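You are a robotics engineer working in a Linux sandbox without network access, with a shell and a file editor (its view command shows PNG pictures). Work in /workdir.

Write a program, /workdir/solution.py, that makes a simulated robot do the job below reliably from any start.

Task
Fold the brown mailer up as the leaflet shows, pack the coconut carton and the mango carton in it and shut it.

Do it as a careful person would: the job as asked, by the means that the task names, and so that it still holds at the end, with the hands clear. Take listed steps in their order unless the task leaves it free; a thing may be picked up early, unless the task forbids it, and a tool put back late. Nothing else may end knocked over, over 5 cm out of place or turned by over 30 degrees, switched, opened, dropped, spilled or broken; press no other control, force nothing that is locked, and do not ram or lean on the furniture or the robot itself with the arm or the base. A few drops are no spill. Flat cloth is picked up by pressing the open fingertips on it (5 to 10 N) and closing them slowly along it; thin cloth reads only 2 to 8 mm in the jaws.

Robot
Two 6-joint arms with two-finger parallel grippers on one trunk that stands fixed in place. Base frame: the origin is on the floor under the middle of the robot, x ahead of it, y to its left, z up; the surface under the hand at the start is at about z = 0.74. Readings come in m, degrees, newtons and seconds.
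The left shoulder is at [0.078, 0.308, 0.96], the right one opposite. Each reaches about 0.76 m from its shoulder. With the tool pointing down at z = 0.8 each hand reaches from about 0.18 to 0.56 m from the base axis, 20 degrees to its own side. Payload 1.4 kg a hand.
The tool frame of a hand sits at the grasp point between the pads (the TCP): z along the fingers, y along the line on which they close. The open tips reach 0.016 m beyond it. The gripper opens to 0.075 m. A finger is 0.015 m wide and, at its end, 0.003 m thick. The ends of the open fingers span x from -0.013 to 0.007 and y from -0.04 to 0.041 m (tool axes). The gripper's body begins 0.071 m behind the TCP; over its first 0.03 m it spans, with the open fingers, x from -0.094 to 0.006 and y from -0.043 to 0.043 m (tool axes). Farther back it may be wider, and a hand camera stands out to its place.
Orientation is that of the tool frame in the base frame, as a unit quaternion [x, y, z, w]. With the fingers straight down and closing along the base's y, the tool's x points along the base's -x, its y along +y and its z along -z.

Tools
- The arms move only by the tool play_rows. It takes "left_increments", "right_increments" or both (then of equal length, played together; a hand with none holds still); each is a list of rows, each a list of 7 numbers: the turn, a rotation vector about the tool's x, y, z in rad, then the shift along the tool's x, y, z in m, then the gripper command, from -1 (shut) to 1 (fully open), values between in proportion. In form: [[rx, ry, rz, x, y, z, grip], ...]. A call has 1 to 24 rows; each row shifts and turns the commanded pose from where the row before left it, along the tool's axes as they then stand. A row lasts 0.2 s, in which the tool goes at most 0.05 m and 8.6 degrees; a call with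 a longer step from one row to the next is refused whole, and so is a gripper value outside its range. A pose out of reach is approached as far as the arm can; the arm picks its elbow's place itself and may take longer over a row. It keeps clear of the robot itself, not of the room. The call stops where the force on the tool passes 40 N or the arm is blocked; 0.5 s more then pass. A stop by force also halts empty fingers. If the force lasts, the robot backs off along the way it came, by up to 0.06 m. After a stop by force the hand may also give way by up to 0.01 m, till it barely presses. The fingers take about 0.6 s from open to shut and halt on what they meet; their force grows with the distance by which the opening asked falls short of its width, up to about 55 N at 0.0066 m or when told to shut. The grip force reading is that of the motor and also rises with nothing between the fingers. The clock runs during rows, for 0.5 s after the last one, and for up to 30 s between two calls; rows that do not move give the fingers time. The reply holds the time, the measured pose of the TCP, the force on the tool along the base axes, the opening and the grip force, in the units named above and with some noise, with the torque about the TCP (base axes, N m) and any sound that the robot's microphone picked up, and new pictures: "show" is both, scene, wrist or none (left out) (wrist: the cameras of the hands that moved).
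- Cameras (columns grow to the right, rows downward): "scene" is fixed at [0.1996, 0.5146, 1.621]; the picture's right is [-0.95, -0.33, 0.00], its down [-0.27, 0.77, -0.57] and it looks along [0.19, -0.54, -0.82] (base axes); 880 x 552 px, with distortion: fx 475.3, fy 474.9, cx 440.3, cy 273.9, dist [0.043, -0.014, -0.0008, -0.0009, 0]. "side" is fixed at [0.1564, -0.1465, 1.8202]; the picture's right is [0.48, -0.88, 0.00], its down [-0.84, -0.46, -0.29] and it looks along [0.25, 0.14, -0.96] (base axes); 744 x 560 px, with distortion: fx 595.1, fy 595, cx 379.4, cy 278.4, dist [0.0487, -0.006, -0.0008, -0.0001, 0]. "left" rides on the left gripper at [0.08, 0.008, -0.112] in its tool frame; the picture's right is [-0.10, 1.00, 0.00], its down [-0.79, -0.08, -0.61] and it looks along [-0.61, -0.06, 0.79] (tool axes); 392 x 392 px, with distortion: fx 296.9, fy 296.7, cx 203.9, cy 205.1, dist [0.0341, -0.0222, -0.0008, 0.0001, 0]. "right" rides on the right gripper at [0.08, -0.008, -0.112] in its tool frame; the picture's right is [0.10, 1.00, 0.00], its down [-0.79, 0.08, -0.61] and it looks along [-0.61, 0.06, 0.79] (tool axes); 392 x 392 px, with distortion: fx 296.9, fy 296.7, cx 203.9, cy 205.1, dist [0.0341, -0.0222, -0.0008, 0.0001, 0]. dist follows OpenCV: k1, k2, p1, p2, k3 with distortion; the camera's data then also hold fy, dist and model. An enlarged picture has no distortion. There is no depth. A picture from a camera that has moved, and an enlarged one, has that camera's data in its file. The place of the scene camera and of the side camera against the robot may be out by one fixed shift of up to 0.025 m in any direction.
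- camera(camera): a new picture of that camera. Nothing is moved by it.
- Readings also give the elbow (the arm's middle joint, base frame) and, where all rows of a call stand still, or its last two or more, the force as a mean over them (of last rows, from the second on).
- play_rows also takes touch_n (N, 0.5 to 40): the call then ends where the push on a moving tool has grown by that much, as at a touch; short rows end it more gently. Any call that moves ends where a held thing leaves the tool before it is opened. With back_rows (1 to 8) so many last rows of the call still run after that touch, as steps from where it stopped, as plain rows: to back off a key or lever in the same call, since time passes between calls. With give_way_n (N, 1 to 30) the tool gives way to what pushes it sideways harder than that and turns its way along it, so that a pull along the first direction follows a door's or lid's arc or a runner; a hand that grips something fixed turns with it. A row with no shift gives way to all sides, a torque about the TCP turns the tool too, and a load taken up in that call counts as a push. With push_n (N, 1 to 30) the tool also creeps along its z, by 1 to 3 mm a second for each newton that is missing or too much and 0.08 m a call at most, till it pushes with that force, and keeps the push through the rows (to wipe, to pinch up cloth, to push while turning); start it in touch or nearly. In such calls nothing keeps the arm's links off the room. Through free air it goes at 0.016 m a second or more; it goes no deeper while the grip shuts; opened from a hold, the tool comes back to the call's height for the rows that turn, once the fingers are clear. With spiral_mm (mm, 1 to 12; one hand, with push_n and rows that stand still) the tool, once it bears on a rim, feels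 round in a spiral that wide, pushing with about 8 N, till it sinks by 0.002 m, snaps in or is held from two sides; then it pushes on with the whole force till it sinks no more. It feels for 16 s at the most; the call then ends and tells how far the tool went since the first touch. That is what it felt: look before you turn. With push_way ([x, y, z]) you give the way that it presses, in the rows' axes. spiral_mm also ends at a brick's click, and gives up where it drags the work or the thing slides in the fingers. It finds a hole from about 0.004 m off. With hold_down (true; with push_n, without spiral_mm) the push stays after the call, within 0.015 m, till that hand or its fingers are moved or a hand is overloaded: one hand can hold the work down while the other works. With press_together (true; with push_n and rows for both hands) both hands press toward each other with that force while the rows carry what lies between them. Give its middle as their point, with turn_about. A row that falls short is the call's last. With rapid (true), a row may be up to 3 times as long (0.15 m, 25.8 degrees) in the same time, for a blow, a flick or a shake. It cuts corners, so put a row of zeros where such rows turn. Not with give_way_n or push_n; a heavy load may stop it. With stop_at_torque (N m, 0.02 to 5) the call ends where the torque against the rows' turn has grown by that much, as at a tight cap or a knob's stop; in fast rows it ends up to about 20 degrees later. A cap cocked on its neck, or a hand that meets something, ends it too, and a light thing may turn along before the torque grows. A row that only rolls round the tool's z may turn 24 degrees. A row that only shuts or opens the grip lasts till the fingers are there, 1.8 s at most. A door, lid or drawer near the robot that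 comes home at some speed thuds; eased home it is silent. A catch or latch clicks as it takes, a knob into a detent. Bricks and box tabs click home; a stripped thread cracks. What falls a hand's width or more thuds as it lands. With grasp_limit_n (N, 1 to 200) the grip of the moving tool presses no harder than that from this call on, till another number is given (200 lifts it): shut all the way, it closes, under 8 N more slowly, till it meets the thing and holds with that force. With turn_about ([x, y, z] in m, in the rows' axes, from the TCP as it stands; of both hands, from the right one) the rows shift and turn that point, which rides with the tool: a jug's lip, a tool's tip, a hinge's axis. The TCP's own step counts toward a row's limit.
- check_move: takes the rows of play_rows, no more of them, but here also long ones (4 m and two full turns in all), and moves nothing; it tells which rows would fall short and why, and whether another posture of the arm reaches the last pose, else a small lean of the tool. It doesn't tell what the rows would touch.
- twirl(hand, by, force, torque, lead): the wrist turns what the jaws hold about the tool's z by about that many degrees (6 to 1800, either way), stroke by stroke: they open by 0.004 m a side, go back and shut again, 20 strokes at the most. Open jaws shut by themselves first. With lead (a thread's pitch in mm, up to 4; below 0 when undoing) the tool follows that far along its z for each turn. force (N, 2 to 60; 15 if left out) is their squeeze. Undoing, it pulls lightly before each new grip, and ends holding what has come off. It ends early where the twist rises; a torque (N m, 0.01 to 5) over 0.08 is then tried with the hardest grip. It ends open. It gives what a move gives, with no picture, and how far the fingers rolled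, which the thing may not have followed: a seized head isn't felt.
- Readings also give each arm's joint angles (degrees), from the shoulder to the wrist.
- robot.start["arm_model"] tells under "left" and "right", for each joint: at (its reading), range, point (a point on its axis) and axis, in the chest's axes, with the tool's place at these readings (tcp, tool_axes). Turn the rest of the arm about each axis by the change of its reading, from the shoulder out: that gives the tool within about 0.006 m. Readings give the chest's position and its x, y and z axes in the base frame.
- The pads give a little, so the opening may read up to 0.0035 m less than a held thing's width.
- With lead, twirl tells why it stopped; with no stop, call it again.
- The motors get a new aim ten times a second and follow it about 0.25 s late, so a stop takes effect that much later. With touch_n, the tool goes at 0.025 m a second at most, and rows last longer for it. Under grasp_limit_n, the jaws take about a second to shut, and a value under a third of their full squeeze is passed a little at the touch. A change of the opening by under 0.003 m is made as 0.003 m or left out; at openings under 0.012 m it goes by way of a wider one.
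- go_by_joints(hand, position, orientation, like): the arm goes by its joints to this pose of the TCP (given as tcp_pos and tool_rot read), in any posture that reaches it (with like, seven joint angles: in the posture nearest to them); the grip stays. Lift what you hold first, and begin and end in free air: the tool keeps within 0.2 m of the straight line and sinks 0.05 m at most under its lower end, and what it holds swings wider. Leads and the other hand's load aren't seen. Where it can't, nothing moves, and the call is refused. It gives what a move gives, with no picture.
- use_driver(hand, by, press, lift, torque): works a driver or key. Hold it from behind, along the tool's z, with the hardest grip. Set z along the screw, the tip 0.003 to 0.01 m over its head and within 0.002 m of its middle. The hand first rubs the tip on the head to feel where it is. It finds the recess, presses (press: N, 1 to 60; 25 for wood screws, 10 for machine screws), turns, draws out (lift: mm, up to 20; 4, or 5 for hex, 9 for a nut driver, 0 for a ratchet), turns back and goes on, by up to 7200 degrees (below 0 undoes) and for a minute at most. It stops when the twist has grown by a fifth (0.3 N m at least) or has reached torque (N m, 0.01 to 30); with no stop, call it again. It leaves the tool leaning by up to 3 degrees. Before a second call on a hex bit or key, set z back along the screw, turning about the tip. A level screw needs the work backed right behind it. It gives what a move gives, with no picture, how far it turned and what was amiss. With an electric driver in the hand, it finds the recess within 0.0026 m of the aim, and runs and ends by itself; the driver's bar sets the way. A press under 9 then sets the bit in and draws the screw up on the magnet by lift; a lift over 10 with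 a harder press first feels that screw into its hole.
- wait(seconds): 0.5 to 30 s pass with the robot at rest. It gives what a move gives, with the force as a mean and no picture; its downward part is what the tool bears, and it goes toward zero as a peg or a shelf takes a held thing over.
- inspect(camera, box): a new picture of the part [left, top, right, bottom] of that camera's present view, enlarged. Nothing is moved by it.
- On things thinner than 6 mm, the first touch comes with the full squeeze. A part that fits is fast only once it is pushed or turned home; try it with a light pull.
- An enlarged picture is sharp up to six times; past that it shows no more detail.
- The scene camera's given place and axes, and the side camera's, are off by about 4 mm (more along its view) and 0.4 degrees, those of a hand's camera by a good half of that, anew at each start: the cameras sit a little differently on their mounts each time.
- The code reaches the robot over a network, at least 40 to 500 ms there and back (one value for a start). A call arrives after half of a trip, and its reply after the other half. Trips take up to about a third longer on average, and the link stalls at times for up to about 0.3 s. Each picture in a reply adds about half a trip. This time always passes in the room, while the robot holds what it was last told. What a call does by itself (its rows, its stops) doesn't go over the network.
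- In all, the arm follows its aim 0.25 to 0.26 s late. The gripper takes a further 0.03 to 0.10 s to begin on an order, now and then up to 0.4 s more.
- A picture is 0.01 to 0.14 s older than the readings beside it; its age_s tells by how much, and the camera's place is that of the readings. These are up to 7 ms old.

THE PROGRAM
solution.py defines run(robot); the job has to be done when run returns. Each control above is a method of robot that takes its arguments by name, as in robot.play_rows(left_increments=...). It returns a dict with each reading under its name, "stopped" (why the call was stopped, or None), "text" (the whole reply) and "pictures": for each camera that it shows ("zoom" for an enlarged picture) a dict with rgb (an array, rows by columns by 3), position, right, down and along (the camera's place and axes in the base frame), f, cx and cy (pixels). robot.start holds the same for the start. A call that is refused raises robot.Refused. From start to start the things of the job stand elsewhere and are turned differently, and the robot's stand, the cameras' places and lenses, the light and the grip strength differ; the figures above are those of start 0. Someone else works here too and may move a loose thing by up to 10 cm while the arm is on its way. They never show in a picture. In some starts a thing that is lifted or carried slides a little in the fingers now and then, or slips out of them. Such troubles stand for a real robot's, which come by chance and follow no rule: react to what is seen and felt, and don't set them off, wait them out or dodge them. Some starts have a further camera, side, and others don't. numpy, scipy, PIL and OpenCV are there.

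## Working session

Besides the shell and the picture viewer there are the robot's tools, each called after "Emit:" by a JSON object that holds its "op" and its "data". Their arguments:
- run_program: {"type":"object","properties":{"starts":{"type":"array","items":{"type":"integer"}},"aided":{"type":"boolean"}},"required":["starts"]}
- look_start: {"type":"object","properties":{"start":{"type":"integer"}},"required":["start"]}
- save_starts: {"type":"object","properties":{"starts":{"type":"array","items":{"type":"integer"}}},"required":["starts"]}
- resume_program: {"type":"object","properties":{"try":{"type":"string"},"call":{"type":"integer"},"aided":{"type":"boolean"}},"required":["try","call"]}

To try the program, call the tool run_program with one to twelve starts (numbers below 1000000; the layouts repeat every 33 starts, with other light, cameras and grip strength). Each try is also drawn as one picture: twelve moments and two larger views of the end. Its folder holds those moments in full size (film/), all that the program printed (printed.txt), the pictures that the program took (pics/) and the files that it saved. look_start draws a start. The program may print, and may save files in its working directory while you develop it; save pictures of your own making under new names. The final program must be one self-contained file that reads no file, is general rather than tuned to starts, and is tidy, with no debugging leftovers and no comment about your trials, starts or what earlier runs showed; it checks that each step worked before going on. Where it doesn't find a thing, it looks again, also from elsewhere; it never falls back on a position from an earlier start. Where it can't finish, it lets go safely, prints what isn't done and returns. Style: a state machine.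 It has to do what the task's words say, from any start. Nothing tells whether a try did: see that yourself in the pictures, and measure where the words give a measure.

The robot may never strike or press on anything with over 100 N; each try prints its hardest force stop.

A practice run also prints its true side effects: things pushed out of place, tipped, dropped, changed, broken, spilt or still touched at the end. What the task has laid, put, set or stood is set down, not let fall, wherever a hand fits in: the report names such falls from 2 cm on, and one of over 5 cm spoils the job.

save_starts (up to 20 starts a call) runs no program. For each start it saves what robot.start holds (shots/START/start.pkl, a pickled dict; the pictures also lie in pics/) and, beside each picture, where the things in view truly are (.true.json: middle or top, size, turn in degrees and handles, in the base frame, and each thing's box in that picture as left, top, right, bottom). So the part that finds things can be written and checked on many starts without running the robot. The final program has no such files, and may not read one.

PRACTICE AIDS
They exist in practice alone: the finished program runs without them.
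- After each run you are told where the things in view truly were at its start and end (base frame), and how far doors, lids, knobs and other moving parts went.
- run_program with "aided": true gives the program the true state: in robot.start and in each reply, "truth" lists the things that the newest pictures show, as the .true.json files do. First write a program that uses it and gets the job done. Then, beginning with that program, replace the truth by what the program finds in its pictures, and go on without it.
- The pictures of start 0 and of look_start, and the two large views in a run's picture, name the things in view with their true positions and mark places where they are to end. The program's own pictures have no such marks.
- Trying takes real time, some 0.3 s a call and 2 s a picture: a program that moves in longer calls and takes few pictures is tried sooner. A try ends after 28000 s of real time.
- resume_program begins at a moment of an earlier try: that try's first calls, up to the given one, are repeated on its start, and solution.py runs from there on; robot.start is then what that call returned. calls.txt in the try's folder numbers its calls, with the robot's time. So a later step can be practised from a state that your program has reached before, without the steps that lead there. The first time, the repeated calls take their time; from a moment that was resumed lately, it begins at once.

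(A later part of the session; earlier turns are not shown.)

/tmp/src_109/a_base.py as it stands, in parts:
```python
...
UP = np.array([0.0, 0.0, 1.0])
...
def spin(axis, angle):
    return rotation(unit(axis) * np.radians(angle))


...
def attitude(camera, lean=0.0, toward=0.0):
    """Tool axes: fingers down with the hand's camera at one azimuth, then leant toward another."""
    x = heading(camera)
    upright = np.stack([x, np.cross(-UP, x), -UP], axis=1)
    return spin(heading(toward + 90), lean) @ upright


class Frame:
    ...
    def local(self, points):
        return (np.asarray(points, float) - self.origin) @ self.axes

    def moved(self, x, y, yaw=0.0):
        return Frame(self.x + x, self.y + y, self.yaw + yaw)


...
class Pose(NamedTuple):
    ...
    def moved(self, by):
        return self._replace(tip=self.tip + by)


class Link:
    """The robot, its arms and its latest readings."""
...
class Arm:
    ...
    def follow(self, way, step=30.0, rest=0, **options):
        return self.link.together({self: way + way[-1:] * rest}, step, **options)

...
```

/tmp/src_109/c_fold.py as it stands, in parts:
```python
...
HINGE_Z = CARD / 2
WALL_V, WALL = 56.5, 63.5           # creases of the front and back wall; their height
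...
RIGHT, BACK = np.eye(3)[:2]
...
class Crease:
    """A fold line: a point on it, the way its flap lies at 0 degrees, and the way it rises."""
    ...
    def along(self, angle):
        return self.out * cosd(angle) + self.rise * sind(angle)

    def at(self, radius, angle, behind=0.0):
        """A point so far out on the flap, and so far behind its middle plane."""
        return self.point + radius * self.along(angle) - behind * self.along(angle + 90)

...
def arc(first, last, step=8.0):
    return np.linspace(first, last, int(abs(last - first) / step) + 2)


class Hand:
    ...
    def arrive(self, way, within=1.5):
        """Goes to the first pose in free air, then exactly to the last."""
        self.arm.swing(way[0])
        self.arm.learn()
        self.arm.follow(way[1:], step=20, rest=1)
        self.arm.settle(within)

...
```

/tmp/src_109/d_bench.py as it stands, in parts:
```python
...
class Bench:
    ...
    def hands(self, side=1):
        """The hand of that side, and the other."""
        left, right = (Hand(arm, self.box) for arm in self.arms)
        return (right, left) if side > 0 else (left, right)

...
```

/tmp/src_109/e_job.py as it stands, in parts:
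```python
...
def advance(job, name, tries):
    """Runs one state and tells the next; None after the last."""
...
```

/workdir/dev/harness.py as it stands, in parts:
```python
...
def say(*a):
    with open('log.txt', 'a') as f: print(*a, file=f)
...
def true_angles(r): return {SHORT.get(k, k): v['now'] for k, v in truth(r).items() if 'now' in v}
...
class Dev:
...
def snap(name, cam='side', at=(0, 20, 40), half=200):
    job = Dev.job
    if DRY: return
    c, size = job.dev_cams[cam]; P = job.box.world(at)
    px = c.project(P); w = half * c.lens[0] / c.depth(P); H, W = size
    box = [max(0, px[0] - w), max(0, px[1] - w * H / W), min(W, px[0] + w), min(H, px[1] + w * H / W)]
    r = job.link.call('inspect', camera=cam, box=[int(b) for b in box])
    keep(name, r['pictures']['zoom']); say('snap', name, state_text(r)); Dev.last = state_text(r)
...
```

```bash
cd /workdir && ls runs/109_start652792 && cut -c1-260 runs/109_start652792/printed.txt | head -30; echo; grep -n -i "stop" runs/109_start652792/calls.txt | cut -c1-260 | head -20; echo; head -3 runs/109_start652792/calls.txt | cut -c1-300; echo; grep -h "bend the front wall\|lift the front wall\|flatten its ear" runs/10[3-9]_*/printed.txt | cut -c1-200 | sort | uniq -c | sort -rn | head -20
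```

```text
calls.txt
film
film.png
pics
printed.txt
solution.py
lay out the blank: the mango carton isn't in the hand
bend the front wall: stopped in row 7 (left hand): the force on the tool passed its limit at 40 N 
bend the front wall: stopped in row 6 (left hand): the force on the tool passed its limit at 40 N 
bend the front wall: stopped in row 6 (left hand): the force on the tool passed its limit at 40 N 


1 4.1 s play_rows
2 8.0 s play_rows
3 8.0 s camera

      2 bend the front wall: stopped in row 6 (left hand): the force on the tool passed its limit at 40 N 
      1 bend the front wall: stopped in row 7 (left hand): the force on the tool passed its limit at 40 N 
      1 bend the front wall: stopped in row 2 (left hand): the force on the tool passed its limit at 40 N 
```

```bash
cd /workdir && ls runs/109_start652792/pics | head -80 | tr '\n' ' '; echo; grep -vn "play_rows$" runs/109_start652792/calls.txt | sed -n 1,60p | tr '\n' ';'; echo; cat dev/build.py | head -60; ls dev
```

```text
000_left.json 000_left.png 000_right.json 000_right.png 000_scene.json 000_scene.png 000_side.json 000_side.png 004_scene.json 004_scene.png 008_left.json 008_left.png 011_left.json 011_left.png 013_left.json 013_left.png 016_left.json 016_left.png 022_right.json 022_right.png 025_right.json 025_right.png 027_right.json 027_right.png 030_right.json 030_right.png 034_scene.json 034_scene.png 035_scene.json 035_scene.png 037_left.json 037_left.png 040_scene.json 040_scene.png 043_right.json 043_right.png 046_scene.json 046_scene.png 049_right.json 049_right.png 056_right.json 056_right.png 064_scene.json 064_scene.png 067_right.json 067_right.png 070_right.json 070_right.png 086_scene.json 086_scene.png 102_scene.json 102_scene.png 118_scene.json 118_scene.png 132_scene.json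 132_scene.png 133_scene.json 133_scene.png 136_left.json 136_left.png 138_left.json 138_left.png 141_left.json 141_left.png 143_left.json 143_left.png 145_left.json 145_left.png 147_left.json 147_left.png 149_left.json 149_left.png 152_left.json 152_left.png 154_left.json 154_left.png 156_left.json 156_left.png 158_left.json 158_left.png 
3:3 8.0 s camera;6:6 15.8 s camera;8:8 19.9 s camera;10:10 22.9 s camera;12:12 25.9 s camera;16:16 39.4 s camera;18:18 43.7 s camera;20:20 46.7 s camera;22:22 49.7 s camera;25:25 56.4 s camera;26:26 57.3 s camera;28:28 61.9 s camera;30:30 66.1 s camera;32:32 71.9 s camera;34:34 77.0 s camera;36:36 83.5 s camera;42:42 92.4 s camera;48:48 111.2 s camera;50:50 117.7 s camera;53:53 123.3 s camera;65:65 148.5 s camera;78:78 185.8 s camera;91:91 222.5 s camera;103:103 256.4 s camera;104:104 257.8 s camera;107:107 265.8 s camera;109:109 269.2 s camera;111:111 271.8 s camera;113:113 273.7 s camera;115:115 276.6 s camera;117:117 281.0 s camera;119:119 283.6 s camera;121:121 286.1 s camera;123:123 289.0 s camera;125:125 292.4 s camera;127:127 295.3 s camera;129:129 298.4 s camera;131:131 300.9 s camera;135:135 313.6 s camera;137:137 317.0 s camera;139:139 319.8 s camera;141:141 321.7 s camera;143:143 324.6 s camera;145:145 329.1 s camera;147:147 331.6 s camera;149:149 334.2 s camera;151:151 337.1 s camera;153:153 340.5 s camera;155:155 343.4 s camera;157:157 346.6 s camera;159:159 349.2 s camera;161:161 354.6 s camera;170:170 376.3 s camera;172:172 379.4 s camera;192:192 419.8 s camera;194:194 422.9 s camera;200:200 437.4 s camera;202:202 440.6 s camera;214:214 463.7 s go_by_joints;219:219 472.3 s go_by_joints;
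"""build.py exp.py [run:ckname ...]"""
import sys,glob,base64,zlib,pickle
src=''.join(open(f).read() for f in sorted(glob.glob('/workdir/src/*.py')))
res={}
for arg in sys.argv[2:]:
    run,ck=arg.split(':')
    d=sorted(glob.glob('/workdir/runs/%s*'%run))[0]; b=open(f'{d}/ck_{ck}.pkl','rb').read(); _,n,t=pickle.loads(b)
    res[t]=base64.b64encode(zlib.compress(b)).decode(); print('resume try',d.split('/')[-1],'call',n)
open('/workdir/solution.py','w').write(src+open('/workdir/dev/harness.py').read()+'RESUME = '+repr(res)+'\n'+open(sys.argv[1]).read())
build.py
dry.py
ed.py
ends.py
full.py
geo.py
harness.py
last.sh
lay.py
lib0.py
looks.py
model.py
pics.py
sheet.py
show.py
sumup.py
util.py
wfit.py
```

```bash
cd /workdir && for f in runs/*/printed.txt; do n=$(grep -c "passed its limit" $f); if [ $n -gt 0 ]; then echo "$f"; grep "passed its limit" $f | cut -c1-150; fi; done | tail -60
```

```text
runs/084_start121/printed.txt
bend the front wall: stopped in row 8 (left hand): the force on the tool passed its limit at 40 N 
runs/085_start207/printed.txt
bend the front wall: stopped in row 8 (left hand): the force on the tool passed its limit at 40 N 
runs/085_start209/printed.txt
bend the front wall: stopped in row 8 (left hand): the force on the tool passed its limit at 40 N 
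runs/085_start212/printed.txt
bend the front wall: stopped in row 8 (left hand): the force on the tool passed its limit at 40 N 
runs/087_start224/printed.txt
bend the front wall: stopped in row 8 (left hand): the force on the tool passed its limit at 40 N 
runs/087_start225/printed.txt
bend the front wall: stopped in row 7 (left hand): the force on the tool passed its limit at 40 N 
runs/087_start230/printed.txt
bend the front wall: stopped in row 8 (left hand): the force on the tool passed its limit at 40 N 
runs/087_start903777/printed.txt
raise the back wall: stopped in row 1 (right hand): the force on the tool passed its limit at 40 N 
runs/093_start1029/printed.txt
raise the back wall: stopped in row 1 (right hand): the force on the tool passed its limit at 40 N 
runs/093_start1039/printed.txt
bend the front wall: stopped in row 8 (left hand): the force on the tool passed its limit at 40 N 
runs/093_start1041/printed.txt
bend the front wall: stopped in row 8 (left hand): the force on the tool passed its limit at 40 N 
runs/093_start1053/printed.txt
bend the front wall: stopped in row 8 (left hand): the force on the tool passed its limit at 40 N 
bend the front wall: stopped in row 6 (left hand): the force on the tool passed its limit at 40 N 
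runs/093_start1055/printed.txt
raise the back wall: stopped in row 1 (right hand): the force on the tool passed its limit at 40 N 
runs/102_start189389/printed.txt
bend the front wall: stopped in row 8 (left hand): the force on the tool passed its limit at 40 N 
bend the front wall: stopped in row 6 (left hand): the force on the tool passed its limit at 40 N 
runs/102_start398881/printed.txt
bend the front wall: stopped in row 7 (left hand): the force on the tool passed its limit at 40 N 
runs/102_start726862/printed.txt
bend the front wall: stopped in row 8 (left hand): the force on the tool passed its limit at 40 N 
runs/102_start732455/printed.txt
raise the back wall: stopped in row 1 (right hand): the force on the tool passed its limit at 40 N 
runs/102_start889504/printed.txt
roll in the right side: stopped in row 2 (right hand): the force on the tool passed its limit at 43 N 
square the back wall: stopped in row 7 (left hand): the force on the tool passed its limit at 59 N 
runs/109_start652792/printed.txt
bend the front wall: stopped in row 7 (left hand): the force on the tool passed its limit at 40 N 
bend the front wall: stopped in row 6 (left hand): the force on the tool passed its limit at 40 N 
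bend the front wall: stopped in row 6 (left hand): the force on the tool passed its limit at 40 N 
runs/109_start874087/printed.txt
bend the front wall: stopped in row 2 (left hand): the force on the tool passed its limit at 40 N 
```

```bash
cd /workdir && cat dev/harness.py; cat /tmp/e14.py | head -40; sed -n 205,262p runs/109_start652792/calls.txt | tr '\n' ';'
```

```text
# ======== DEV HARNESS ========
import re, pickle, base64, zlib, time as _time
np.set_printoptions(precision=1, suppress=True, linewidth=170)
OUT = {}; DATA = []
def say(*a):
    with open('log.txt', 'a') as f: print(*a, file=f)
def truth(r): return {t['name'].replace('brown mailer', 'm'): t for t in r.get('truth') or []}
SHORT = {'m front wall': 'front', 'm back wall': 'back', 'm lid': 'lid', 'm tuck flap': 'tuck'}
for _n, _s in (('left', 'L'), ('right', 'R')):
    SHORT.update({f'm {_n} outer wall': 'out' + _s, f'm {_n} wall top': 'top' + _s, f'm {_n} inner wall': 'in' + _s,
                  f'm {_n} front ear': 'fe' + _s, f'm {_n} back ear': 'be' + _s, f'm {_n} lid wing': 'w' + _s})
def true_angles(r): return {SHORT.get(k, k): v['now'] for k, v in truth(r).items() if 'now' in v}
def true_frame(r):
    t = truth(r); m = t.get('m')
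    if not m: return None
    yaw = m['yaw']
    for a, b in (('right inner wall', 'left inner wall'), ('right outer wall', 'left outer wall')):
        if 'm ' + a in t and 'm ' + b in t and (a[6] == 'o' or max(abs(v['now']) for k, v in t.items() if 'now' in v) < 1):
            key = 'pivot' if a[6] == 'o' else 'centre'
            d = np.array(t['m ' + a][key]) - t['m ' + b][key]; yaw = np.degrees(np.arctan2(d[1], d[0])); break
    return Frame(m['centre'][0] * 1000, m['centre'][1] * 1000, yaw)
def state_text(r):
    m = truth(r).get('m')
    return ('[%d %d %d %.0f/%d] ' % (*np.round(np.array(m['centre']) * 1000 - TABLE), m['yaw'], m['tilt']) if m else '') + \
        ' '.join(f'{k}={v:.{Dev.digits}f}' for k, v in sorted(true_angles(r).items()) if abs(v) > 1.5 and re.match(Dev.only, k))
class Dev:
    digits = 0; only = ''; told = True; all = False; job = None; quiet = True; stop = None; seen = {}; views = []; count = 0; last = ''
def other(arm):
    o = [a for a in Dev.job.arms if a is not arm][0]; F = o.force() @ (Dev.job.box or Frame(0, 0, 0)).axes
    return ' |O %.0f %.0f %.0f' % tuple(F) if np.linalg.norm(F) > 6 else ''
_call = Link.call
def call(self, name, **kw):
    Dev.count += 1; r = _call(self, name, **kw); job = Dev.job
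    if name == 'play_rows' and job is not None:
        for arm in job.arms:
            if arm.name + '_increments' in kw:
                DATA.append((arm.side, arm.sent, arm.reading(), arm.force(), np.array(r[arm.name + '_torque']), bool(r['stopped']), Dev.count))
                tip, axes = arm.pose()[:2]; B = job.box or Frame(0, 0, 0)
                f = lambda v, n=0: ' '.join(f'{x:.{n}f}' for x in v)
                st = state_text(r); snd = [l[:150] for l in r['text'].split('\n') if any(w in l.lower() for w in ('sound', 'click', 'hear', 'thud')) or arm.name + ' hand out of reach' in l]
                line = f"#{Dev.count} {r['time_s']:.0f}s {arm.name[0]} tip {f(B.local(tip))} |e {f((tip - arm.target()[0]) @ B.axes)} |F {f(arm.force() @ B.axes)} |g {arm.gap():.0f}" + other(arm) + \
                    (' STOP' if r['stopped'] else '') + (' ' + str(r['stopped'])[:260 if not Dev.told else 70] if r['stopped'] and 'touch_n' not in kw else '') + ' ' + ' '.join(snd)
                Dev.told = Dev.told or bool(r['stopped'] and 'touch_n' not in kw)
                if Dev.quiet and not (r['stopped'] and 'touch_n' not in kw) and not snd:
                    with open('full.txt', 'a') as g: print(line, st, file=g)
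                    continue
                with open('full.txt', 'a') as g: print(line, st, file=g)
                if len(kw[arm.name + '_increments']) > 2 or st != Dev.last or r['stopped'] or Dev.all: say(line, st if st != Dev.last else '')
                Dev.last = st
    return r
Link.call = call
def snap(name, cam='side', at=(0, 20, 40), half=200):
    job = Dev.job
    if DRY: return
    c, size = job.dev_cams[cam]; P = job.box.world(at)
    px = c.project(P); w = half * c.lens[0] / c.depth(P); H, W = size
    box = [max(0, px[0] - w), max(0, px[1] - w * H / W), min(W, px[0] + w), min(H, px[1] + w * H / W)]
    r = job.link.call('inspect', camera=cam, box=[int(b) for b in box])
    keep(name, r['pictures']['zoom']); say('snap', name, state_text(r)); Dev.last = state_text(r)
def keep(name, picture):
    job = Dev.job
    OUT[name] = dict(picture, truth=job.link.readings.get('truth'), box=job.box and (job.box.x, job.box.y, job.box.yaw),
                     arms=[(a.reading(), a.gap(), a.model.copy()) for a in job.arms])
def pack_state(job):
    robot = job.link.robot; job.link.robot = None; job.link.readings.pop('pictures', None)
    import io
    class P(pickle.Pickler):
        def reducer_override(self, o):
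            if isinstance(o, type) and o.__module__ == Job.__module__: return (eval, (o.__name__, 'G'))
            return NotImplemented
    def enc(o, memo={}):
        if isinstance(o, (list, tuple)): return (list if isinstance(o, list) else tuple)(enc(x, memo) for x in o)
        if isinstance(o, dict): return {k: enc(v, memo) for k, v in o.items()}
        if type(o).__module__ == Job.__module__:
            if id(o) not in memo:
                memo[id(o)] = d = {'__cls__': type(o).__name__}; d.update(enc(o.__dict__, memo))
            return memo[id(o)]
        return o
    blob = pickle.dumps((enc(job, {}), Dev.count, job.link.readings['time_s'])); job.link.robot = robot
    return blob
def unpack_state(blob, robot):
    memo = {}
    def dec(o):
        if isinstance(o, (list, tuple)): return type(o)(dec(x) for x in o)
        if isinstance(o, dict):
            if '__cls__' not in o: return {k: dec(v) for k, v in o.items()}
            if id(o) not in memo:
                memo[id(o)] = x = object.__new__(globals()[o['__cls__']])
                x.__dict__.update({k: dec(v) for k, v in o.items() if k != '__cls__'})
            return memo[id(o)]
        return o
    data, Dev.count, _ = pickle.loads(blob); job = dec(data); job.link.robot = robot
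    job.rests = {k: Pose(*v) for k, v in job.rests.items()}
    return job
def mark(name):
    if DRY: return
    open(f'ck_{name}.pkl', 'wb').write(pack_state(Dev.job)); say(f'== ck {name} call {Dev.count}')
DRY = False
def dev_job(robot):
    if RESUME and robot.start['time_s'] > 0:
        key = min(RESUME, key=lambda t: abs(t - robot.start['time_s']))
        job = unpack_state(zlib.decompress(base64.b64decode(RESUME[key])), robot)
    else:
        job = Job(robot); job.dev_state, job.dev_tries, job.dev_off = next(iter(STATES)), {}, (0, 0, 0)
        job.dev_cams = {k: (Camera.of(p), p['rgb'].shape[:2]) for k, p in robot.start.get('pictures', {}).items() if k in ('side', 'scene')}
    Dev.job = job
    return job
def run(robot):
    job = dev_job(robot)
    try: experiment(job)
    except Failed as e: say('FAILED', e)
    except Exception:
        import traceback; say(traceback.format_exc())
    finally: pickle.dump(OUT, open('out.pkl', 'wb')); pickle.dump(DATA, open('data.pkl', 'wb'))
def spy(cls, name, after):
    f = getattr(cls, name)
    def g(self, *a, **k):
        r = f(self, *a, **k); after(self, r, *a); return r
    setattr(cls, name, g)
def short(key): return {'outer': 'out', 'rim': 'top', 'inner': 'in', 'front ear': 'fe', 'back ear': 'be', 'wing': 'w'}.get(key[0], key[0]) + ' RL'[key[1]].strip()
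def frame_off(job):
    t = true_frame(job.link.readings)
    return t and (job.box.x - t.x, job.box.y - t.y, wrap(job.box.yaw - t.yaw))
def calibrated(job, r, *a):
    job.dev_off = frame_off(job) or (0, 0, 0)
    say('  calibrated', ''.join(ADD), '[%.0f %.0f %.1f]' % (job.box.x, job.box.y, job.box.yaw), 'minus truth %.1f %.1f %.1f' % job.dev_off); ADD.clear()
ADD = []
spy(Calibration, 'add', lambda s, r, *a: ADD.append('01'[r]))
spy(Bench, 'calibrate', calibrated)
spy(Bench, 'survey', lambda j, r: say('  near', j.table.near, 'station', j.station.x))
spy(Bench, 'take', lambda s, r, n, g: say('  took', n, s.load.arm.name, r, 'gap %.1f' % s.load.arm.gap()))
_view, _look, _advance, _recover, _read, _find = Bench.view, Bench.look, advance, Job.recover, read_mailer, find
def view(self, camera, trim=0.0):
    v = _view(self, camera, trim); Dev.seen.update(true_angles(self.link.readings)); Dev.views.append(v); Dev.frame = true_frame(self.link.readings); return v
def plain(v): return dict(rgb=v.rgb, hidden=np.packbits(v.hidden), origin=v.camera.origin, axes=v.camera.axes, lens=v.camera.lens)
def read_mailer(*a):
    r = _read(*a); Dev.agree.append(r[2]); return r
def find(view, shape, *a):
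    r = _find(view, shape, *a)
    if shape is not MAILER and Dev.job.dev_state.startswith('packXX'):
        say('  found', shape.name, Dev.job.box.local(r[0].origin), 'yaw %.0f agree %.2f' % (wrap(r[0].yaw - Dev.job.box.yaw), r[1]))
        OUT[f'{Dev.count}_inside'] = dict(views=[plain(view)], frame=(Dev.job.box.x, Dev.job.box.y, Dev.job.box.yaw), name=shape.name, angles=dict(Dev.job.angles))
    return r
def look(self, side, moved):
    Dev.seen, Dev.views, Dev.agree, before, t0 = {}, [], [], ((self.box.x, self.box.y, self.box.yaw), dict(self.angles)), _time.process_time()
    try: return _look(self, side, moved)
    finally:
        if len(Dev.views) >= 2:
            t = Dev.frame; off = t and np.array([self.box.x - t.x, self.box.y - t.y, wrap(self.box.yaw - t.yaw)]) - self.dev_off
            OUT[f'{Dev.count}_{self.dev_state}'] = dict(views=[plain(v) for v in Dev.views[-2:]], side=side, before=before, moved=moved, frame=(self.box.x, self.box.y, self.box.yaw),
                angles=dict(self.angles), truth=dict(Dev.seen), true_frame=t and tuple(np.array([t.x, t.y, t.yaw]) + self.dev_off))
            keys = list(moved) + [k for k in MAILER.panels if k not in moved and abs(Dev.seen.get(short(k), self.angle(*k)) - self.angle(*k)) > 6]
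            say('  look', ' RL'[side], '[%.0f %.0f %.0f]' % (self.box.x, self.box.y, self.box.yaw), 'off %.0f %.0f %.1f' % tuple(off) if t else '', 'a%.2f' % max(Dev.agree, default=0) + '!' * (len(Dev.agree) > 1),
                ' '.join(('' if k in moved else '*') + f"{short(k)}={self.angle(*k):.0f}/" + ('%.0f' % Dev.seen[short(k)] if short(k) in Dev.seen else '?') for k in keys), '%.0fs' % (_time.process_time() - t0) * (_time.process_time() - t0 > 12))
def recover(self):
    import sys
    say('  TROUBLE', str(sys.exc_info()[1])[:110], '#%d' % Dev.count); _recover(self)
def advance(job, name, tries):
    job.dev_state, job.dev_tries = name, dict(tries); n = list(STATES).index(name)
    if not DRY: open(f'ck_{n}' + (f'.{tries[name]}' if tries[name] else '') + '.pkl', 'wb').write(pack_state(job))
    if Dev.stop in (name, n): return None
    line = f"{n} {name}{' (again)' * bool(tries[name])} #{Dev.count} {job.link.readings['time_s']:.0f}s"
    say(line); print(line, file=open('full.txt', 'a'))
    if DRY: mark(name)
    nxt = _advance(job, name, tries)
    if nxt is None: say('DONE', '%.0fs' % job.link.readings['time_s'], state_text(job.link.readings))
    return nxt
Bench.view, Bench.look, Job.recover = view, look, recover
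def print(*a, _print=print, **k):
    if k: _print(*a, **k)
    elif a[0] == 'Not done:': say('GAVE UP')
def experiment(job):
    finish(job, job.dev_state, Counter(job.dev_tries))
def tcart(name):
    t = truth(Dev.job.link.readings).get(name + ' carton')
    if not t: return None
    c = np.array(t['centre']) * 1000 - TABLE + [*Dev.job.dev_off[:2], 0]
    return 'uvz %s yaw %.0f tilt %s z %s' % (Dev.job.box.local(c).round(), (t['yaw'] - Dev.job.box.yaw + 90) % 180 - 90, t['tilt'], t['foot_top_z'])
_faw = Job.find_at_wall
def faw(self, name, hand):
    Dev.views = []; t0 = _time.process_time(); r = _faw(self, name, hand); dt = _time.process_time() - t0
    t = truth(self.link.readings).get(name + ' carton'); tt = tcart(name)
    for place in EXTRA:
        hand.look_from(place); self.view(hand.arm.name)
    OUT[f'{Dev.count}_wall'] = dict(views=[plain(v) for v in Dev.views], frame=(self.box.x, self.box.y, self.box.yaw), name=name, side=hand.arm.side, true=t, off=self.dev_off, angles=dict(self.angles))
    say('  at wall', name, self.box.local(r[0].origin)[:2].round(), 'z %.0f yaw %.0f' % (CARTONS[name].middle(r[1]), wrap(r[0].yaw - self.box.yaw)), {k: round(float(v)) for k, v in r[1].items()}, 'a%.2f' % r[2], '| true', tt, '%.0fs' % dt)
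    return r
Job.find_at_wall = faw
EXTRA = ()
_carry = Bench.carry
def carry(self, pose, step=20.0):
    arm = self.load.arm; u, v, z = self.hands(arm.side)[0].mirror * self.box.local(pose.tip); now = self.hands(arm.side)[0].place()
    if DROPS and z > 90 and u < DROPS[0] <= now[0] + 5 and now[2] > 85:
        at = DROPS.pop(0); share = np.clip((now[0] - at) / (now[0] - u), 0, 1); last = arm.target()
        mid = Pose(last.tip + share * (pose.tip - last.tip), pose.axes, 0.0)
        say('  DROP at', at)
        arm.follow([mid], step=step); arm.follow([mid._replace(opening=60)], rest=2); arm.follow([pose._replace(opening=20)], step=step)
        arm.grip(0, 3)
        return self.check_load()
    _carry(self, pose, step)
Bench.carry = carry
spy(Job, 'retrieve', lambda s, r, n, h, *a: (s.view(h.arm.name), say('  retrieved', s.laid, tcart(n))))
spy(Job, 'is_packed', lambda s, r, **k: None) if 0 else None
def experiment(job):
    job.laid = None; job.carrier = 1
    for k in ('pack the coconut carton', 'pack the mango carton'): STATES[k] = STATES[k]._replace(tries=12)
    Dev.stop = 20
    name, tries = job.dev_state, Counter(job.dev_tries)
    while name:
        if not tries[name]: DROPS[:] = PLAN.get(name[9:14], [])
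        nxt = advance(job, name, tries)
        if nxt: say('  ->', tcart(name.split()[2]))
        if nxt != name and nxt and DROPS:
205 447.4 s play_rows;206 450.2 s play_rows;207 452.4 s play_rows;208 454.4 s play_rows;209 456.4 s play_rows;210 457.2 s play_rows;211 458.7 s play_rows;212 460.7 s play_rows;213 462.9 s play_rows;214 463.7 s go_by_joints;215 464.6 s play_rows;216 466.0 s play_rows;217 468.0 s play_rows;218 471.5 s play_rows;219 472.3 s go_by_joints;220 475.0 s play_rows;221 475.1 s camera;222 478.2 s play_rows;223 478.2 s camera;224 483.8 s play_rows;225 485.6 s play_rows;226 487.8 s play_rows;227 489.4 s play_rows;228 490.9 s play_rows;229 494.0 s play_rows;230 494.1 s camera;231 497.2 s play_rows;232 497.3 s camera;233 500.3 s play_rows;234 501.7 s play_rows;235 502.7 s play_rows;236 505.1 s play_rows;237 506.7 s play_rows;238 508.7 s play_rows;239 509.5 s play_rows;240 510.9 s play_rows;241 512.9 s play_rows;242 515.1 s play_rows;243 515.9 s go_by_joints;244 516.8 s play_rows;245 518.2 s play_rows;246 520.2 s play_rows;247 523.7 s play_rows;248 524.5 s go_by_joints;249 527.1 s play_rows;250 527.2 s camera;251 530.3 s play_rows;252 530.4 s camera;253 535.9 s play_rows;254 537.8 s play_rows;255 538.8 s play_rows;256 540.8 s play_rows;257 542.4 s play_rows;258 544.0 s play_rows;259 547.0 s play_rows;260 547.1 s camera;261 550.2 s play_rows;262 550.3 s camera;
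```

```bash
cd /workdir && cat > /tmp/e20.py <<'EOF'
def experiment(job):
    Dev.stop = 'draw the mailer nearer'
    name, tries = job.dev_state, Counter(job.dev_tries)
    while name and tries[name] < 6:
        name = advance(job, name, tries)
EOF
python dev/build.py /tmp/e20.py && echo built
```

```text
built
```

Emit:
{"op": "run_program", "data": {"starts": [652792,189389,1053], "aided": true}}

```text
start 652792: the program ran to its end; ended at 541 s after 255 calls; force stops 1, the hardest at 40 N; side effects: mailer is still touched; picture: runs/110_start652792/film.png
truly, at the start (base frame, m): brown mailer middle [0.546, 0.188, 0.741], turned 150.0 degrees; coconut carton middle [0.398, 0.433, 0.75], turned -154.0 degrees; brown mailer inside top [0.544, 0.184, 0.743], turned 150.0 degrees; mango carton middle [0.638, -0.178, 0.75], turned 101.0 degrees; brown mailer right inner wall middle [0.378, 0.286, 0.741], turned to 0.0 degrees (shut 90.0, open 0.0); brown mailer right wall top middle [0.408, 0.268, 0.741], turned to 0.0 degrees (shut 90.0, open 0.0); brown mailer right outer wall middle [0.438, 0.251, 0.741], turned to -0.0 degrees (shut 90.0, open 0.0); brown mailer right front ear middle [0.49, 0.32, 0.741], turned to -0.0 degrees (shut 90.0, open 0.0); brown mailer right back ear middle [0.403, 0.171, 0.741], turned to 0.0 degrees (shut 90.0, open 0.0); brown mailer right lid wing middle [0.367, 0.09, 0.741], turned to 0.0 degrees (shut 90.0, open 0.0); brown mailer front wall middle [0.59, 0.263, 0.741], turned to 0.0 degrees (shut 90.0, open 0.0); brown mailer back wall middle [0.501, 0.112, 0.741], turned to -0.0 degrees (shut 90.0, open 0.0); brown mailer lid middle [0.458, 0.037, 0.741], turned to -0.0 degrees (shut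 90.0, open 0.0); brown mailer tuck flap middle [0.416, -0.034, 0.741], turned to -0.0 degrees (shut 90.0, open 0.0); brown mailer left front ear middle [0.689, 0.204, 0.741], turned to -0.0 degrees (shut 90.0, open 0.0); brown mailer left back ear middle [0.601, 0.055, 0.741], turned to 0.0 degrees (shut 90.0, open 0.0)
truly, at the end (base frame, m): brown mailer middle [0.409, 0.004, 0.741], turned -85.0 degrees; coconut carton middle [0.398, 0.433, 0.75], turned -154.0 degrees; brown mailer inside top [0.413, 0.004, 0.743], turned -85.0 degrees; mango carton middle [0.478, -0.362, 0.75], turned 1.0 degrees; brown mailer back wall middle [0.497, 0.011, 0.742], turned to 0.0 degrees (shut 90.0, open 0.0); brown mailer front wall middle [0.351, -0.002, 0.773], turned to 86.3 degrees (shut 90.0, open 0.0); brown mailer left outer wall middle [0.398, 0.128, 0.742], turned to 0.0 degrees (shut 90.0, open 0.0); brown mailer left back ear middle [0.485, 0.126, 0.742], turned to 0.7 degrees (shut 90.0, open 0.0); brown mailer left front ear middle [0.335, 0.112, 0.771], turned to -12.0 degrees (shut 90.0, open 0.0); brown mailer left wall top middle [0.394, 0.163, 0.742], turned to -0.1 degrees (shut 90.0, open 0.0); brown mailer right front ear middle [0.359, -0.116, 0.771], turned to -3.5 degrees (shut 90.0, open 0.0); brown mailer lid middle [0.583, 0.019, 0.742], turned to -0.0 degrees (shut 90.0, open 0.0); brown mailer right back ear middle [0.505, -0.103, 0.742], turned to 0.1 degrees (shut 90.0, open 0.0); brown mailer right outer wall middle [0.42, -0.121, 0.741], turned to -0.0 degrees (shut 90.0, open 0.0); brown mailer right wall top middle [0.423, -0.156, 0.742], turned to 1.2 degrees (shut 90.0, open 0.0); brown mailer right inner wall middle [0.426, -0.19, 0.742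], turned to 0.1 degrees (shut 90.0, open 0.0)
truly, parts that move: brown mailer right inner wall turns from 90 (shut) to 0 (open) degrees: 0 at the start, 0 to 0.1 on the way, 0.1 at the end; brown mailer right wall top turns from 90 (shut) to 0 (open) degrees: 0 at the start, -0.1 to 1.2 on the way, 1.2 at the end; brown mailer right outer wall turns from 90 (shut) to 0 (open) degrees: -0 at the start, -0 to -0 on the way, -0 at the end; brown mailer right front ear turns from 90 (shut) to 0 (open) degrees: -0 at the start, -27.3 to 51.8 on the way, -3.5 at the end; brown mailer right back ear turns from 90 (shut) to 0 (open) degrees: 0 at the start, 0 to 0.1 on the way, 0.1 at the end; brown mailer right lid wing turns from 90 (shut) to 0 (open) degrees: 0 at the start, 0 to 0 on the way, 0 at the end; brown mailer front wall turns from 90 (shut) to 0 (open) degrees: 0 at the start, 0 to 146 on the way, 86.3 at the end; brown mailer back wall turns from 90 (shut) to 0 (open) degrees: -0 at the start, -0 to -0 on the way, 0 at the end

start 189389: the program ran to its end; ended at 449 s after 191 calls; force stops 0; side effects: mailer is still touched; picture: runs/110_start189389/film.png
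truly, at the start (base frame, m): brown mailer middle [0.42, -0.023, 0.741], turned -24.0 degrees; coconut carton middle [0.627, 0.269, 0.75], turned 39.0 degrees; brown mailer inside top [0.422, -0.02, 0.743], turned -24.0 degrees; mango carton middle [0.465, -0.419, 0.75], turned 118.0 degrees; brown mailer left front ear middle [0.28, -0.056, 0.741], turned to -0.0 degrees (shut 90.0, open 0.0); brown mailer front wall middle [0.384, -0.103, 0.741], turned to 0.0 degrees (shut 90.0, open 0.0); brown mailer left outer wall middle [0.306, 0.028, 0.741], turned to -0.0 degrees (shut 90.0, open 0.0); brown mailer left wall top middle [0.274, 0.042, 0.741], turned to -0.0 degrees (shut 90.0, open 0.0); brown mailer right front ear middle [0.49, -0.149, 0.741], turned to -0.0 degrees (shut 90.0, open 0.0); brown mailer left inner wall middle [0.243, 0.056, 0.741], turned to -0.0 degrees (shut 90.0, open 0.0); brown mailer right outer wall middle [0.534, -0.074, 0.741], turned to -0.0 degrees (shut 90.0, open 0.0); brown mailer left back ear middle [0.35, 0.103, 0.741], turned to 0.0 degrees (shut 90.0, open 0.0); brown mailer back wall middle [0.456, 0.057, 0.741], turned to -0.0 degrees (shut 90.0, open 0.0); brown mailer right wall top middle [0.566, -0.088, 0.741], turned to 0.0 degrees (shut 90.0, open 0.0); brown mailer right back ear middle [0.56, 0.009, 0.741], turned to 0.0 degrees (shut 90.0, open 0.0); brown mailer right inner wall middle [0.597, -0.102, 0.741], turned to 0.0 degrees (shut 90.0, open 0.0)
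truly, at the end (base frame, m): brown mailer middle [0.389, -0.008, 0.741], turned -88.0 degrees; coconut carton middle [0.462, 0.372, 0.75], turned 1.0 degrees; brown mailer inside top [0.393, -0.007, 0.743], turned -88.0 degrees; mango carton middle [0.465, -0.419, 0.75], turned 118.0 degrees; brown mailer back wall middle [0.477, -0.004, 0.742], turned to 0.0 degrees (shut 90.0, open 0.0); brown mailer front wall middle [0.331, -0.01, 0.773], turned to 86.9 degrees (shut 90.0, open 0.0); brown mailer left outer wall middle [0.384, 0.117, 0.742], turned to 0.0 degrees (shut 90.0, open 0.0); brown mailer left back ear middle [0.471, 0.111, 0.742], turned to 0.7 degrees (shut 90.0, open 0.0); brown mailer left front ear middle [0.32, 0.104, 0.771], turned to -13.1 degrees (shut 90.0, open 0.0); brown mailer left wall top middle [0.382, 0.152, 0.742], turned to -0.0 degrees (shut 90.0, open 0.0); brown mailer right front ear middle [0.334, -0.125, 0.772], turned to -3.8 degrees (shut 90.0, open 0.0); brown mailer lid middle [0.563, 0.0, 0.742], turned to -0.0 degrees (shut 90.0, open 0.0); brown mailer right back ear middle [0.48, -0.119, 0.742], turned to 0.1 degrees (shut 90.0, open 0.0); brown mailer right outer wall middle [0.394, -0.133, 0.741], turned to -0.0 degrees (shut 90.0, open 0.0); brown mailer right wall top middle [0.395, -0.167, 0.742], turned to 1.2 degrees (shut 90.0, open 0.0); brown mailer right inner wall middle [0.397, -0.202, 0.742], turned to 0.1 degrees (shut 90.0, open 0.0)
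truly, parts that move: brown mailer left front ear turns from 90 (shut) to 0 (open) degrees: -0 at the start, -27.9 to -0 on the way, -13.1 at the end; brown mailer front wall turns from 90 (shut) to 0 (open) degrees: 0 at the start, 0 to 146.9 on the way, 86.9 at the end; brown mailer left outer wall turns from 90 (shut) to 0 (open) degrees: -0 at the start, -0 to 0.2 on the way, 0 at the end; brown mailer left wall top turns from 90 (shut) to 0 (open) degrees: -0 at the start, -0 to -0 on the way, -0 at the end; brown mailer right front ear turns from 90 (shut) to 0 (open) degrees: -0 at the start, -27.9 to 52 on the way, -3.8 at the end; brown mailer left inner wall turns from 90 (shut) to 0 (open) degrees: -0 at the start, -0 to -0 on the way, 0 at the end; brown mailer right outer wall turns from 90 (shut) to 0 (open) degrees: -0 at the start, -0 to 0.1 on the way, -0 at the end; brown mailer left back ear turns from 90 (shut) to 0 (open) degrees: 0 at the start, 0 to 0.7 on the way, 0.7 at the end

start 1053: the program ran to its end; ended at 608 s after 245 calls; force stops 0; side effects: mailer is still touched; picture: runs/110_start1053/film.png
truly, at the start (base frame, m): brown mailer middle [0.491, 0.062, 0.741], turned 98.0 degrees; coconut carton middle [0.545, 0.341, 0.75], turned -139.0 degrees; brown mailer inside top [0.487, 0.062, 0.743], turned 98.0 degrees; mango carton middle [0.483, -0.339, 0.75], turned -59.0 degrees; brown mailer right inner wall middle [0.462, 0.254, 0.741], turned to 0.0 degrees (shut 90.0, open 0.0); brown mailer right wall top middle [0.467, 0.22, 0.741], turned to 0.0 degrees (shut 90.0, open 0.0); brown mailer right back ear middle [0.388, 0.163, 0.741], turned to 0.0 degrees (shut 90.0, open 0.0)
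truly, at the end (base frame, m): brown mailer middle [0.374, -0.004, 0.741], turned -91.0 degrees; coconut carton middle [0.453, 0.376, 0.75], turned 179.0 degrees; brown mailer inside top [0.378, -0.004, 0.743], turned -91.0 degrees; mango carton middle [0.483, -0.339, 0.75], turned -59.0 degrees; brown mailer back wall middle [0.462, -0.004, 0.741], turned to -0.0 degrees (shut 90.0, open 0.0); brown mailer front wall middle [0.317, -0.003, 0.773], turned to 90.0 degrees (shut 90.0, open 0.0); brown mailer left outer wall middle [0.375, 0.121, 0.742], turned to 0.0 degrees (shut 90.0, open 0.0); brown mailer left back ear middle [0.462, 0.111, 0.742], turned to 0.8 degrees (shut 90.0, open 0.0); brown mailer left front ear middle [0.308, 0.11, 0.772], turned to -25.7 degrees (shut 90.0, open 0.0); brown mailer left wall top middle [0.375, 0.156, 0.742], turned to -0.1 degrees (shut 90.0, open 0.0); brown mailer right front ear middle [0.307, -0.116, 0.772], turned to -22.6 degrees (shut 90.0, open 0.0); brown mailer lid middle [0.548, -0.005, 0.742], turned to 0.0 degrees (shut 90.0, open 0.0); brown mailer right back ear middle [0.46, -0.119, 0.742], turned to 0.1 degrees (shut 90.0, open 0.0); brown mailer right outer wall middle [0.373, -0.129, 0.741], turned to -0.0 degrees (shut 90.0, open 0.0); brown mailer right wall top middle [0.372, -0.163, 0.742], turned to 1.2 degrees (shut 90.0, open 0.0); brown mailer right inner wall middle [0.372, -0.198, 0.742], turned to 0.1 degrees (shut 90.0, open 0.0)
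truly, parts that move: brown mailer right inner wall turns from 90 (shut) to 0 (open) degrees: 0 at the start, 0 to 0.1 on the way, 0.1 at the end; brown mailer right wall top turns from 90 (shut) to 0 (open) degrees: 0 at the start, -0.1 to 1.2 on the way, 1.2 at the end; brown mailer right back ear turns from 90 (shut) to 0 (open) degrees: 0 at the start, 0 to 0.1 on the way, 0.1 at the end; brown mailer right outer wall turns from 90 (shut) to 0 (open) degrees: -0 at the start, -0 to -0 on the way, -0 at the end; brown mailer right front ear turns from 90 (shut) to 0 (open) degrees: -0 at the start, -49.2 to 52.3 on the way, -22.6 at the end; brown mailer right lid wing turns from 90 (shut) to 0 (open) degrees: 0 at the start, 0 to 0.1 on the way, 0.1 at the end; brown mailer back wall turns from 90 (shut) to 0 (open) degrees: -0 at the start, -0 to -0 on the way, -0 at the end; brown mailer lid turns from 90 (shut) to 0 (open) degrees: -0 at the start, -0 to -0 on the way, 0 at the end
```

```bash
cd /workdir && cat src/*.py > solution.py; for s in 652792 189389 1053; do echo "== $s"; sed -n '/^3 lift the front/,$p' runs/110_start$s/full.txt | sed 's/\[[^]]*\] //; s/top[RL]=[-0-9]* //g' | cut -c1-170 | awk '/^[0-9]+ [a-z]/ {print; next} {print}' | sed -n '/^5 bend/,$p' | head -34; done
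```

```text
== 652792
5 bend the front wall #210 448s
#211 451s r tip 26 -102 100 |e 2 0 0 |F -1 2 -0 |g 50 |O -2 -1 23  feR=9 front=11
#212 453s r tip 23 -101 20 |e -1 1 1 |F -0 2 2 |g 50 |O -1 -2 24  feR=9 front=11
#213 454s r tip 23 -101 12 |e -1 1 1 |F -0 1 1 |g 50 |O -1 -0 23  feR=9 front=11
#214 456s r tip 21 -82 33 |e -3 1 -1 |F 0 -5 -2 |g 48 |O -2 0 23  feR=9 front=30
#215 459s r tip 21 -61 54 |e -3 0 -0 |F 2 -7 2 |g 38 |O -1 -1 25  feR=9 front=63
#216 461s r tip 21 -32 59 |e -3 4 1 |F 1 -6 0 |g 30 |O -2 -1 24  feR=9 front=99
#217 463s r tip 19 -16 53 |e -5 -7 6 |F -0 0 1 |g 30 STOP stopped in row 8 (left hand): the force on the tool passed its limit a  feR=4 front=113
#218 464s r tip 19 -23 52 |e -1 -7 -1 |F -0 -1 1 |g 30  feR=8 front=104
#219 465s r tip 19 -25 52 |e -1 -8 -1 |F 1 -1 0 |g 30  feR=9 front=101
#220 467s r tip 51 -36 147 |e -1 -9 -1 |F -1 -1 -1 |g 33  feR=9 front=60
#221 469s r tip 196 -41 172 |e -4 -11 2 |F -0 -2 -1 |g 75  feR=9 front=60
#223 471s l tip -20 29 6 |e 1 0 1 |F -0 2 2 |g 0  feR=9 front=60
#224 472s l tip -20 29 6 |e 1 0 1 |F 1 1 1 |g 0  feR=9 front=60
#225 474s l tip -35 29 100 |e 5 0 -3 |F 1 0 -1 |g 0  feR=9 front=60
#226 478s l tip -195 -30 170 |e 5 0 -0 |F 1 4 -0 |g 75  feR=9 front=60
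#228 481s r tip 139 -73 140 |e -1 -3 0 |F 1 -2 -0 |g 75  feR=9 front=60
#230 484s r tip 170 -24 149 |e 0 -4 -1 |F 1 -1 -0 |g 75  feR=9 front=60
5 bend the front wall (again) #231 484s
#232 495s l tip -17 29 98 |e 5 1 3 |F -3 -3 0 |g 0  feR=9 front=60
#233 497s l tip -23 28 14 |e -1 0 0 |F -0 1 0 |g 0  feR=9 front=60
#234 499s l tip -22 26 4 |e -0 -2 6 |F -6 -2 13 |g 0  feR=9 front=60
#235 501s l tip -25 27 2 |e -3 -1 -1 |F 0 1 17 |g 0  feR=9 front=60
#236 502s l tip -25 27 1 |e -3 -1 -2 |F -2 -3 24 |g 0  feR=9 front=60
#237 506s r tip 139 -71 139 |e -1 -1 -1 |F -1 3 -0 |g 75 |O -3 -1 24  feR=9 front=60
#239 509s r tip 168 -23 150 |e -2 -3 -0 |F -0 1 -0 |g 75 |O -2 -2 23  feR=9 front=60
#241 511s r tip 24 -81 99 |e -0 -4 -1 |F -1 2 1 |g 40 |O -2 -1 23  feR=9 front=60
#242 513s r tip 23 -77 60 |e -1 1 1 |F -0 1 2 |g 40 |O -3 -1 23  feR=9 front=60
#243 514s r tip 23 -77 51 |e -1 0 0 |F 0 1 1 |g 40 |O -2 -2 24  feR=9 front=60
#244 516s r tip 23 -42 61 |e -1 13 4 |F 1 -3 -1 |g 34 |O -3 -2 24  feR=9 front=89
#245 518s r tip 25 -29 60 |e 1 6 2 |F 1 -6 1 |g 32 |O -2 -1 23  feR=9 front=104
#246 520s r tip 25 -12 53 |e 1 3 2 |F 1 -5 2 |g 32 |O -1 -2 22  front=123
#247 521s r tip 22 -2 44 |e -2 2 2 |F 1 -6 4 |g 32 |O -2 -1 23  feL=-2 feR=-2 front=136
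#248 522s r tip 14 2 38 |e -10 -3 7 |F 1 -8 12 |g 32 |O -2 -3 24  feL=-18 feR=-20 front=144
== 189389
5 bend the front wall #176 410s
#177 414s r tip 25 -104 99 |e 1 -2 -1 |F -1 1 -0 |g 50 |O -2 -1 24  feR=9 front=11
#178 416s r tip 25 -102 20 |e 1 0 1 |F 0 1 1 |g 50 |O -2 -1 24  feR=9 front=11
#179 418s r tip 25 -102 12 |e 1 0 1 |F 0 -0 1 |g 50 |O -2 -1 24  feR=9 front=11
#180 420s r tip 22 -83 34 |e -2 1 0 |F -1 -6 -2 |g 48 |O -2 -1 24  feR=9 front=32
#181 422s r tip 22 -61 54 |e -2 1 0 |F 1 -7 2 |g 40 |O -3 -0 24  feR=9 front=63
#182 425s r tip 23 -31 59 |e -1 5 1 |F -0 -6 1 |g 30 |O -3 -1 23  feR=9 front=101
#183 427s r tip 23 -6 49 |e -1 4 1 |F 0 -6 3 |g 30 |O -2 0 24  front=131
#184 429s r tip 13 2 38 |e -11 -3 7 |F -0 -5 11 |g 30 |O -2 -0 24  feL=-18 feR=-20 front=144
#186 440s r tip 23 -54 57 |e -1 -0 0 |F -1 2 -2 |g 33 |O -3 -0 24  feL=-13 feR=-4 front=87
#187 441s r tip 44 -50 111 |e -5 7 4 |F -0 -1 -1 |g 33 |O -3 -0 24  feL=-13 feR=-4 front=87
#188 445s r tip 138 -66 138 |e -2 4 -2 |F 1 -2 -0 |g 75 |O -2 0 24  feL=-13 feR=-4 front=87
#190 449s r tip 170 -17 148 |e -0 3 -2 |F -1 -1 -0 |g 75 |O -2 0 23  feL=-13 feR=-4 front=87
== 1053
5 bend the front wall #229 566s
#230 571s r tip 27 -104 101 |e 3 -2 1 |F -1 1 -1 |g 50 |O -2 -1 23  feR=10 front=11
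#231 573s r tip 22 -104 19 |e -2 -1 -0 |F 0 1 2 |g 50 |O -2 -1 24  feR=10 front=11
#232 574s r tip 23 -102 20 |e -1 1 0 |F -1 1 -2 |g 50 |O -2 -1 25  feR=10 front=11
#233 575s r tip 24 -104 11 |e -0 -1 -1 |F -1 -0 1 |g 50 |O -2 -1 25  feR=10 front=11
#234 577s r tip 19 -84 31 |e -5 0 -0 |F -0 -5 -3 |g 50 |O -3 -0 25  feR=10 front=29
#235 580s r tip 20 -63 54 |e -4 0 1 |F 1 -5 0 |g 39 |O -3 -1 26  feR=10 front=62
#236 582s r tip 21 -32 59 |e -3 4 1 |F -1 -6 0 |g 31 |O -2 -0 24  feR=10 front=99
#237 585s r tip 22 -6 48 |e -2 4 0 |F 0 -5 2 |g 31 |O -2 0 23  front=131
#238 587s r tip 22 4 34 |e -2 -1 4 |F 7 -6 18 |g 31 |O -1 -1 25  feL=-28 feR=-29 front=148
#240 598s r tip 23 -53 56 |e -1 0 -1 |F -1 1 -1 |g 34 |O -3 0 24  feL=-26 feR=-23 front=90
#241 600s r tip 44 -51 108 |e -5 6 1 |F 0 -1 -2 |g 34 |O -4 0 23  feL=-26 feR=-23 front=90
#242 603s r tip 138 -68 138 |e -2 2 -2 |F 2 -1 -0 |g 75 |O -3 -1 24  feL=-26 feR=-23 front=90
#244 607s r tip 169 -18 148 |e -1 2 -2 |F -2 2 0 |g 75 |O -2 -1 24  feL=-26 feR=-23 front=90
```

```bash
cd /workdir && cat > /tmp/e21.py <<'EOF'
_call2 = Link.call
def call2(self, name, **kw):
    r = _call2(self, name, **kw)
    if name == 'play_rows' and Dev.count >= 215:
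        L, R = self.arms; B = Dev.job.box
        say(Dev.count, 'L', B.local(L.pose().tip), 'F', L.force() @ B.axes, 'T', r['left_torque'], 'R', B.local(R.pose().tip), 'F', R.force() @ B.axes, 'q', r['left_joint angles'], true_angles(r).get('front'))
        if r['stopped']: say(r['text'][:900]); snap('stop')
    return r
Link.call = call2
def bend(self):
    hand, _ = self.hands(1)
    crease, now = Crease([24, -WALL_V, HINGE_Z], -BACK, UP), self.angle("front")
    over = 152
    def pose(angle, load=1.0, clear=0.0):
        axes = spin(RIGHT, 14) @ attitude(0, 36, 0)
        tip = crease.at(WALL, angle, 1) - 10 * crease.along(76) if angle < 76 else crease.at(WALL - 10, angle, 1)
        force = 4.5 * crease.along(angle + 90) - np.interp(angle, (40, 76), (2, 0)) * crease.along(angle)
        tip[2] = max(tip[2], 5.5)
        return hand.pose(tip - clear * BACK, axes, np.interp(angle, (30, 90), (50, 30)), crease.out, load * force)
    start = pose(now, 0, 10)
    hand.arrive([start.moved((100 - start.tip[2]) * UP), start.moved(8 * UP)], 2.0)
    hand.arm.follow([start], step=4)
    parts = np.array_split(arc(now, over), 5)
    for part in parts[:3]:
        hand.arm.follow([pose(angle) for angle in part], step=6)
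    for angle in np.arange(parts[2][-1] + 3, 152, 3):
        hand.arm.follow([pose(angle)], step=6)
def experiment(job):
    bend(job)
EOF
python dev/build.py /tmp/e21.py 110_start652792:5
```

```text
resume try 110_start652792 call 210
```

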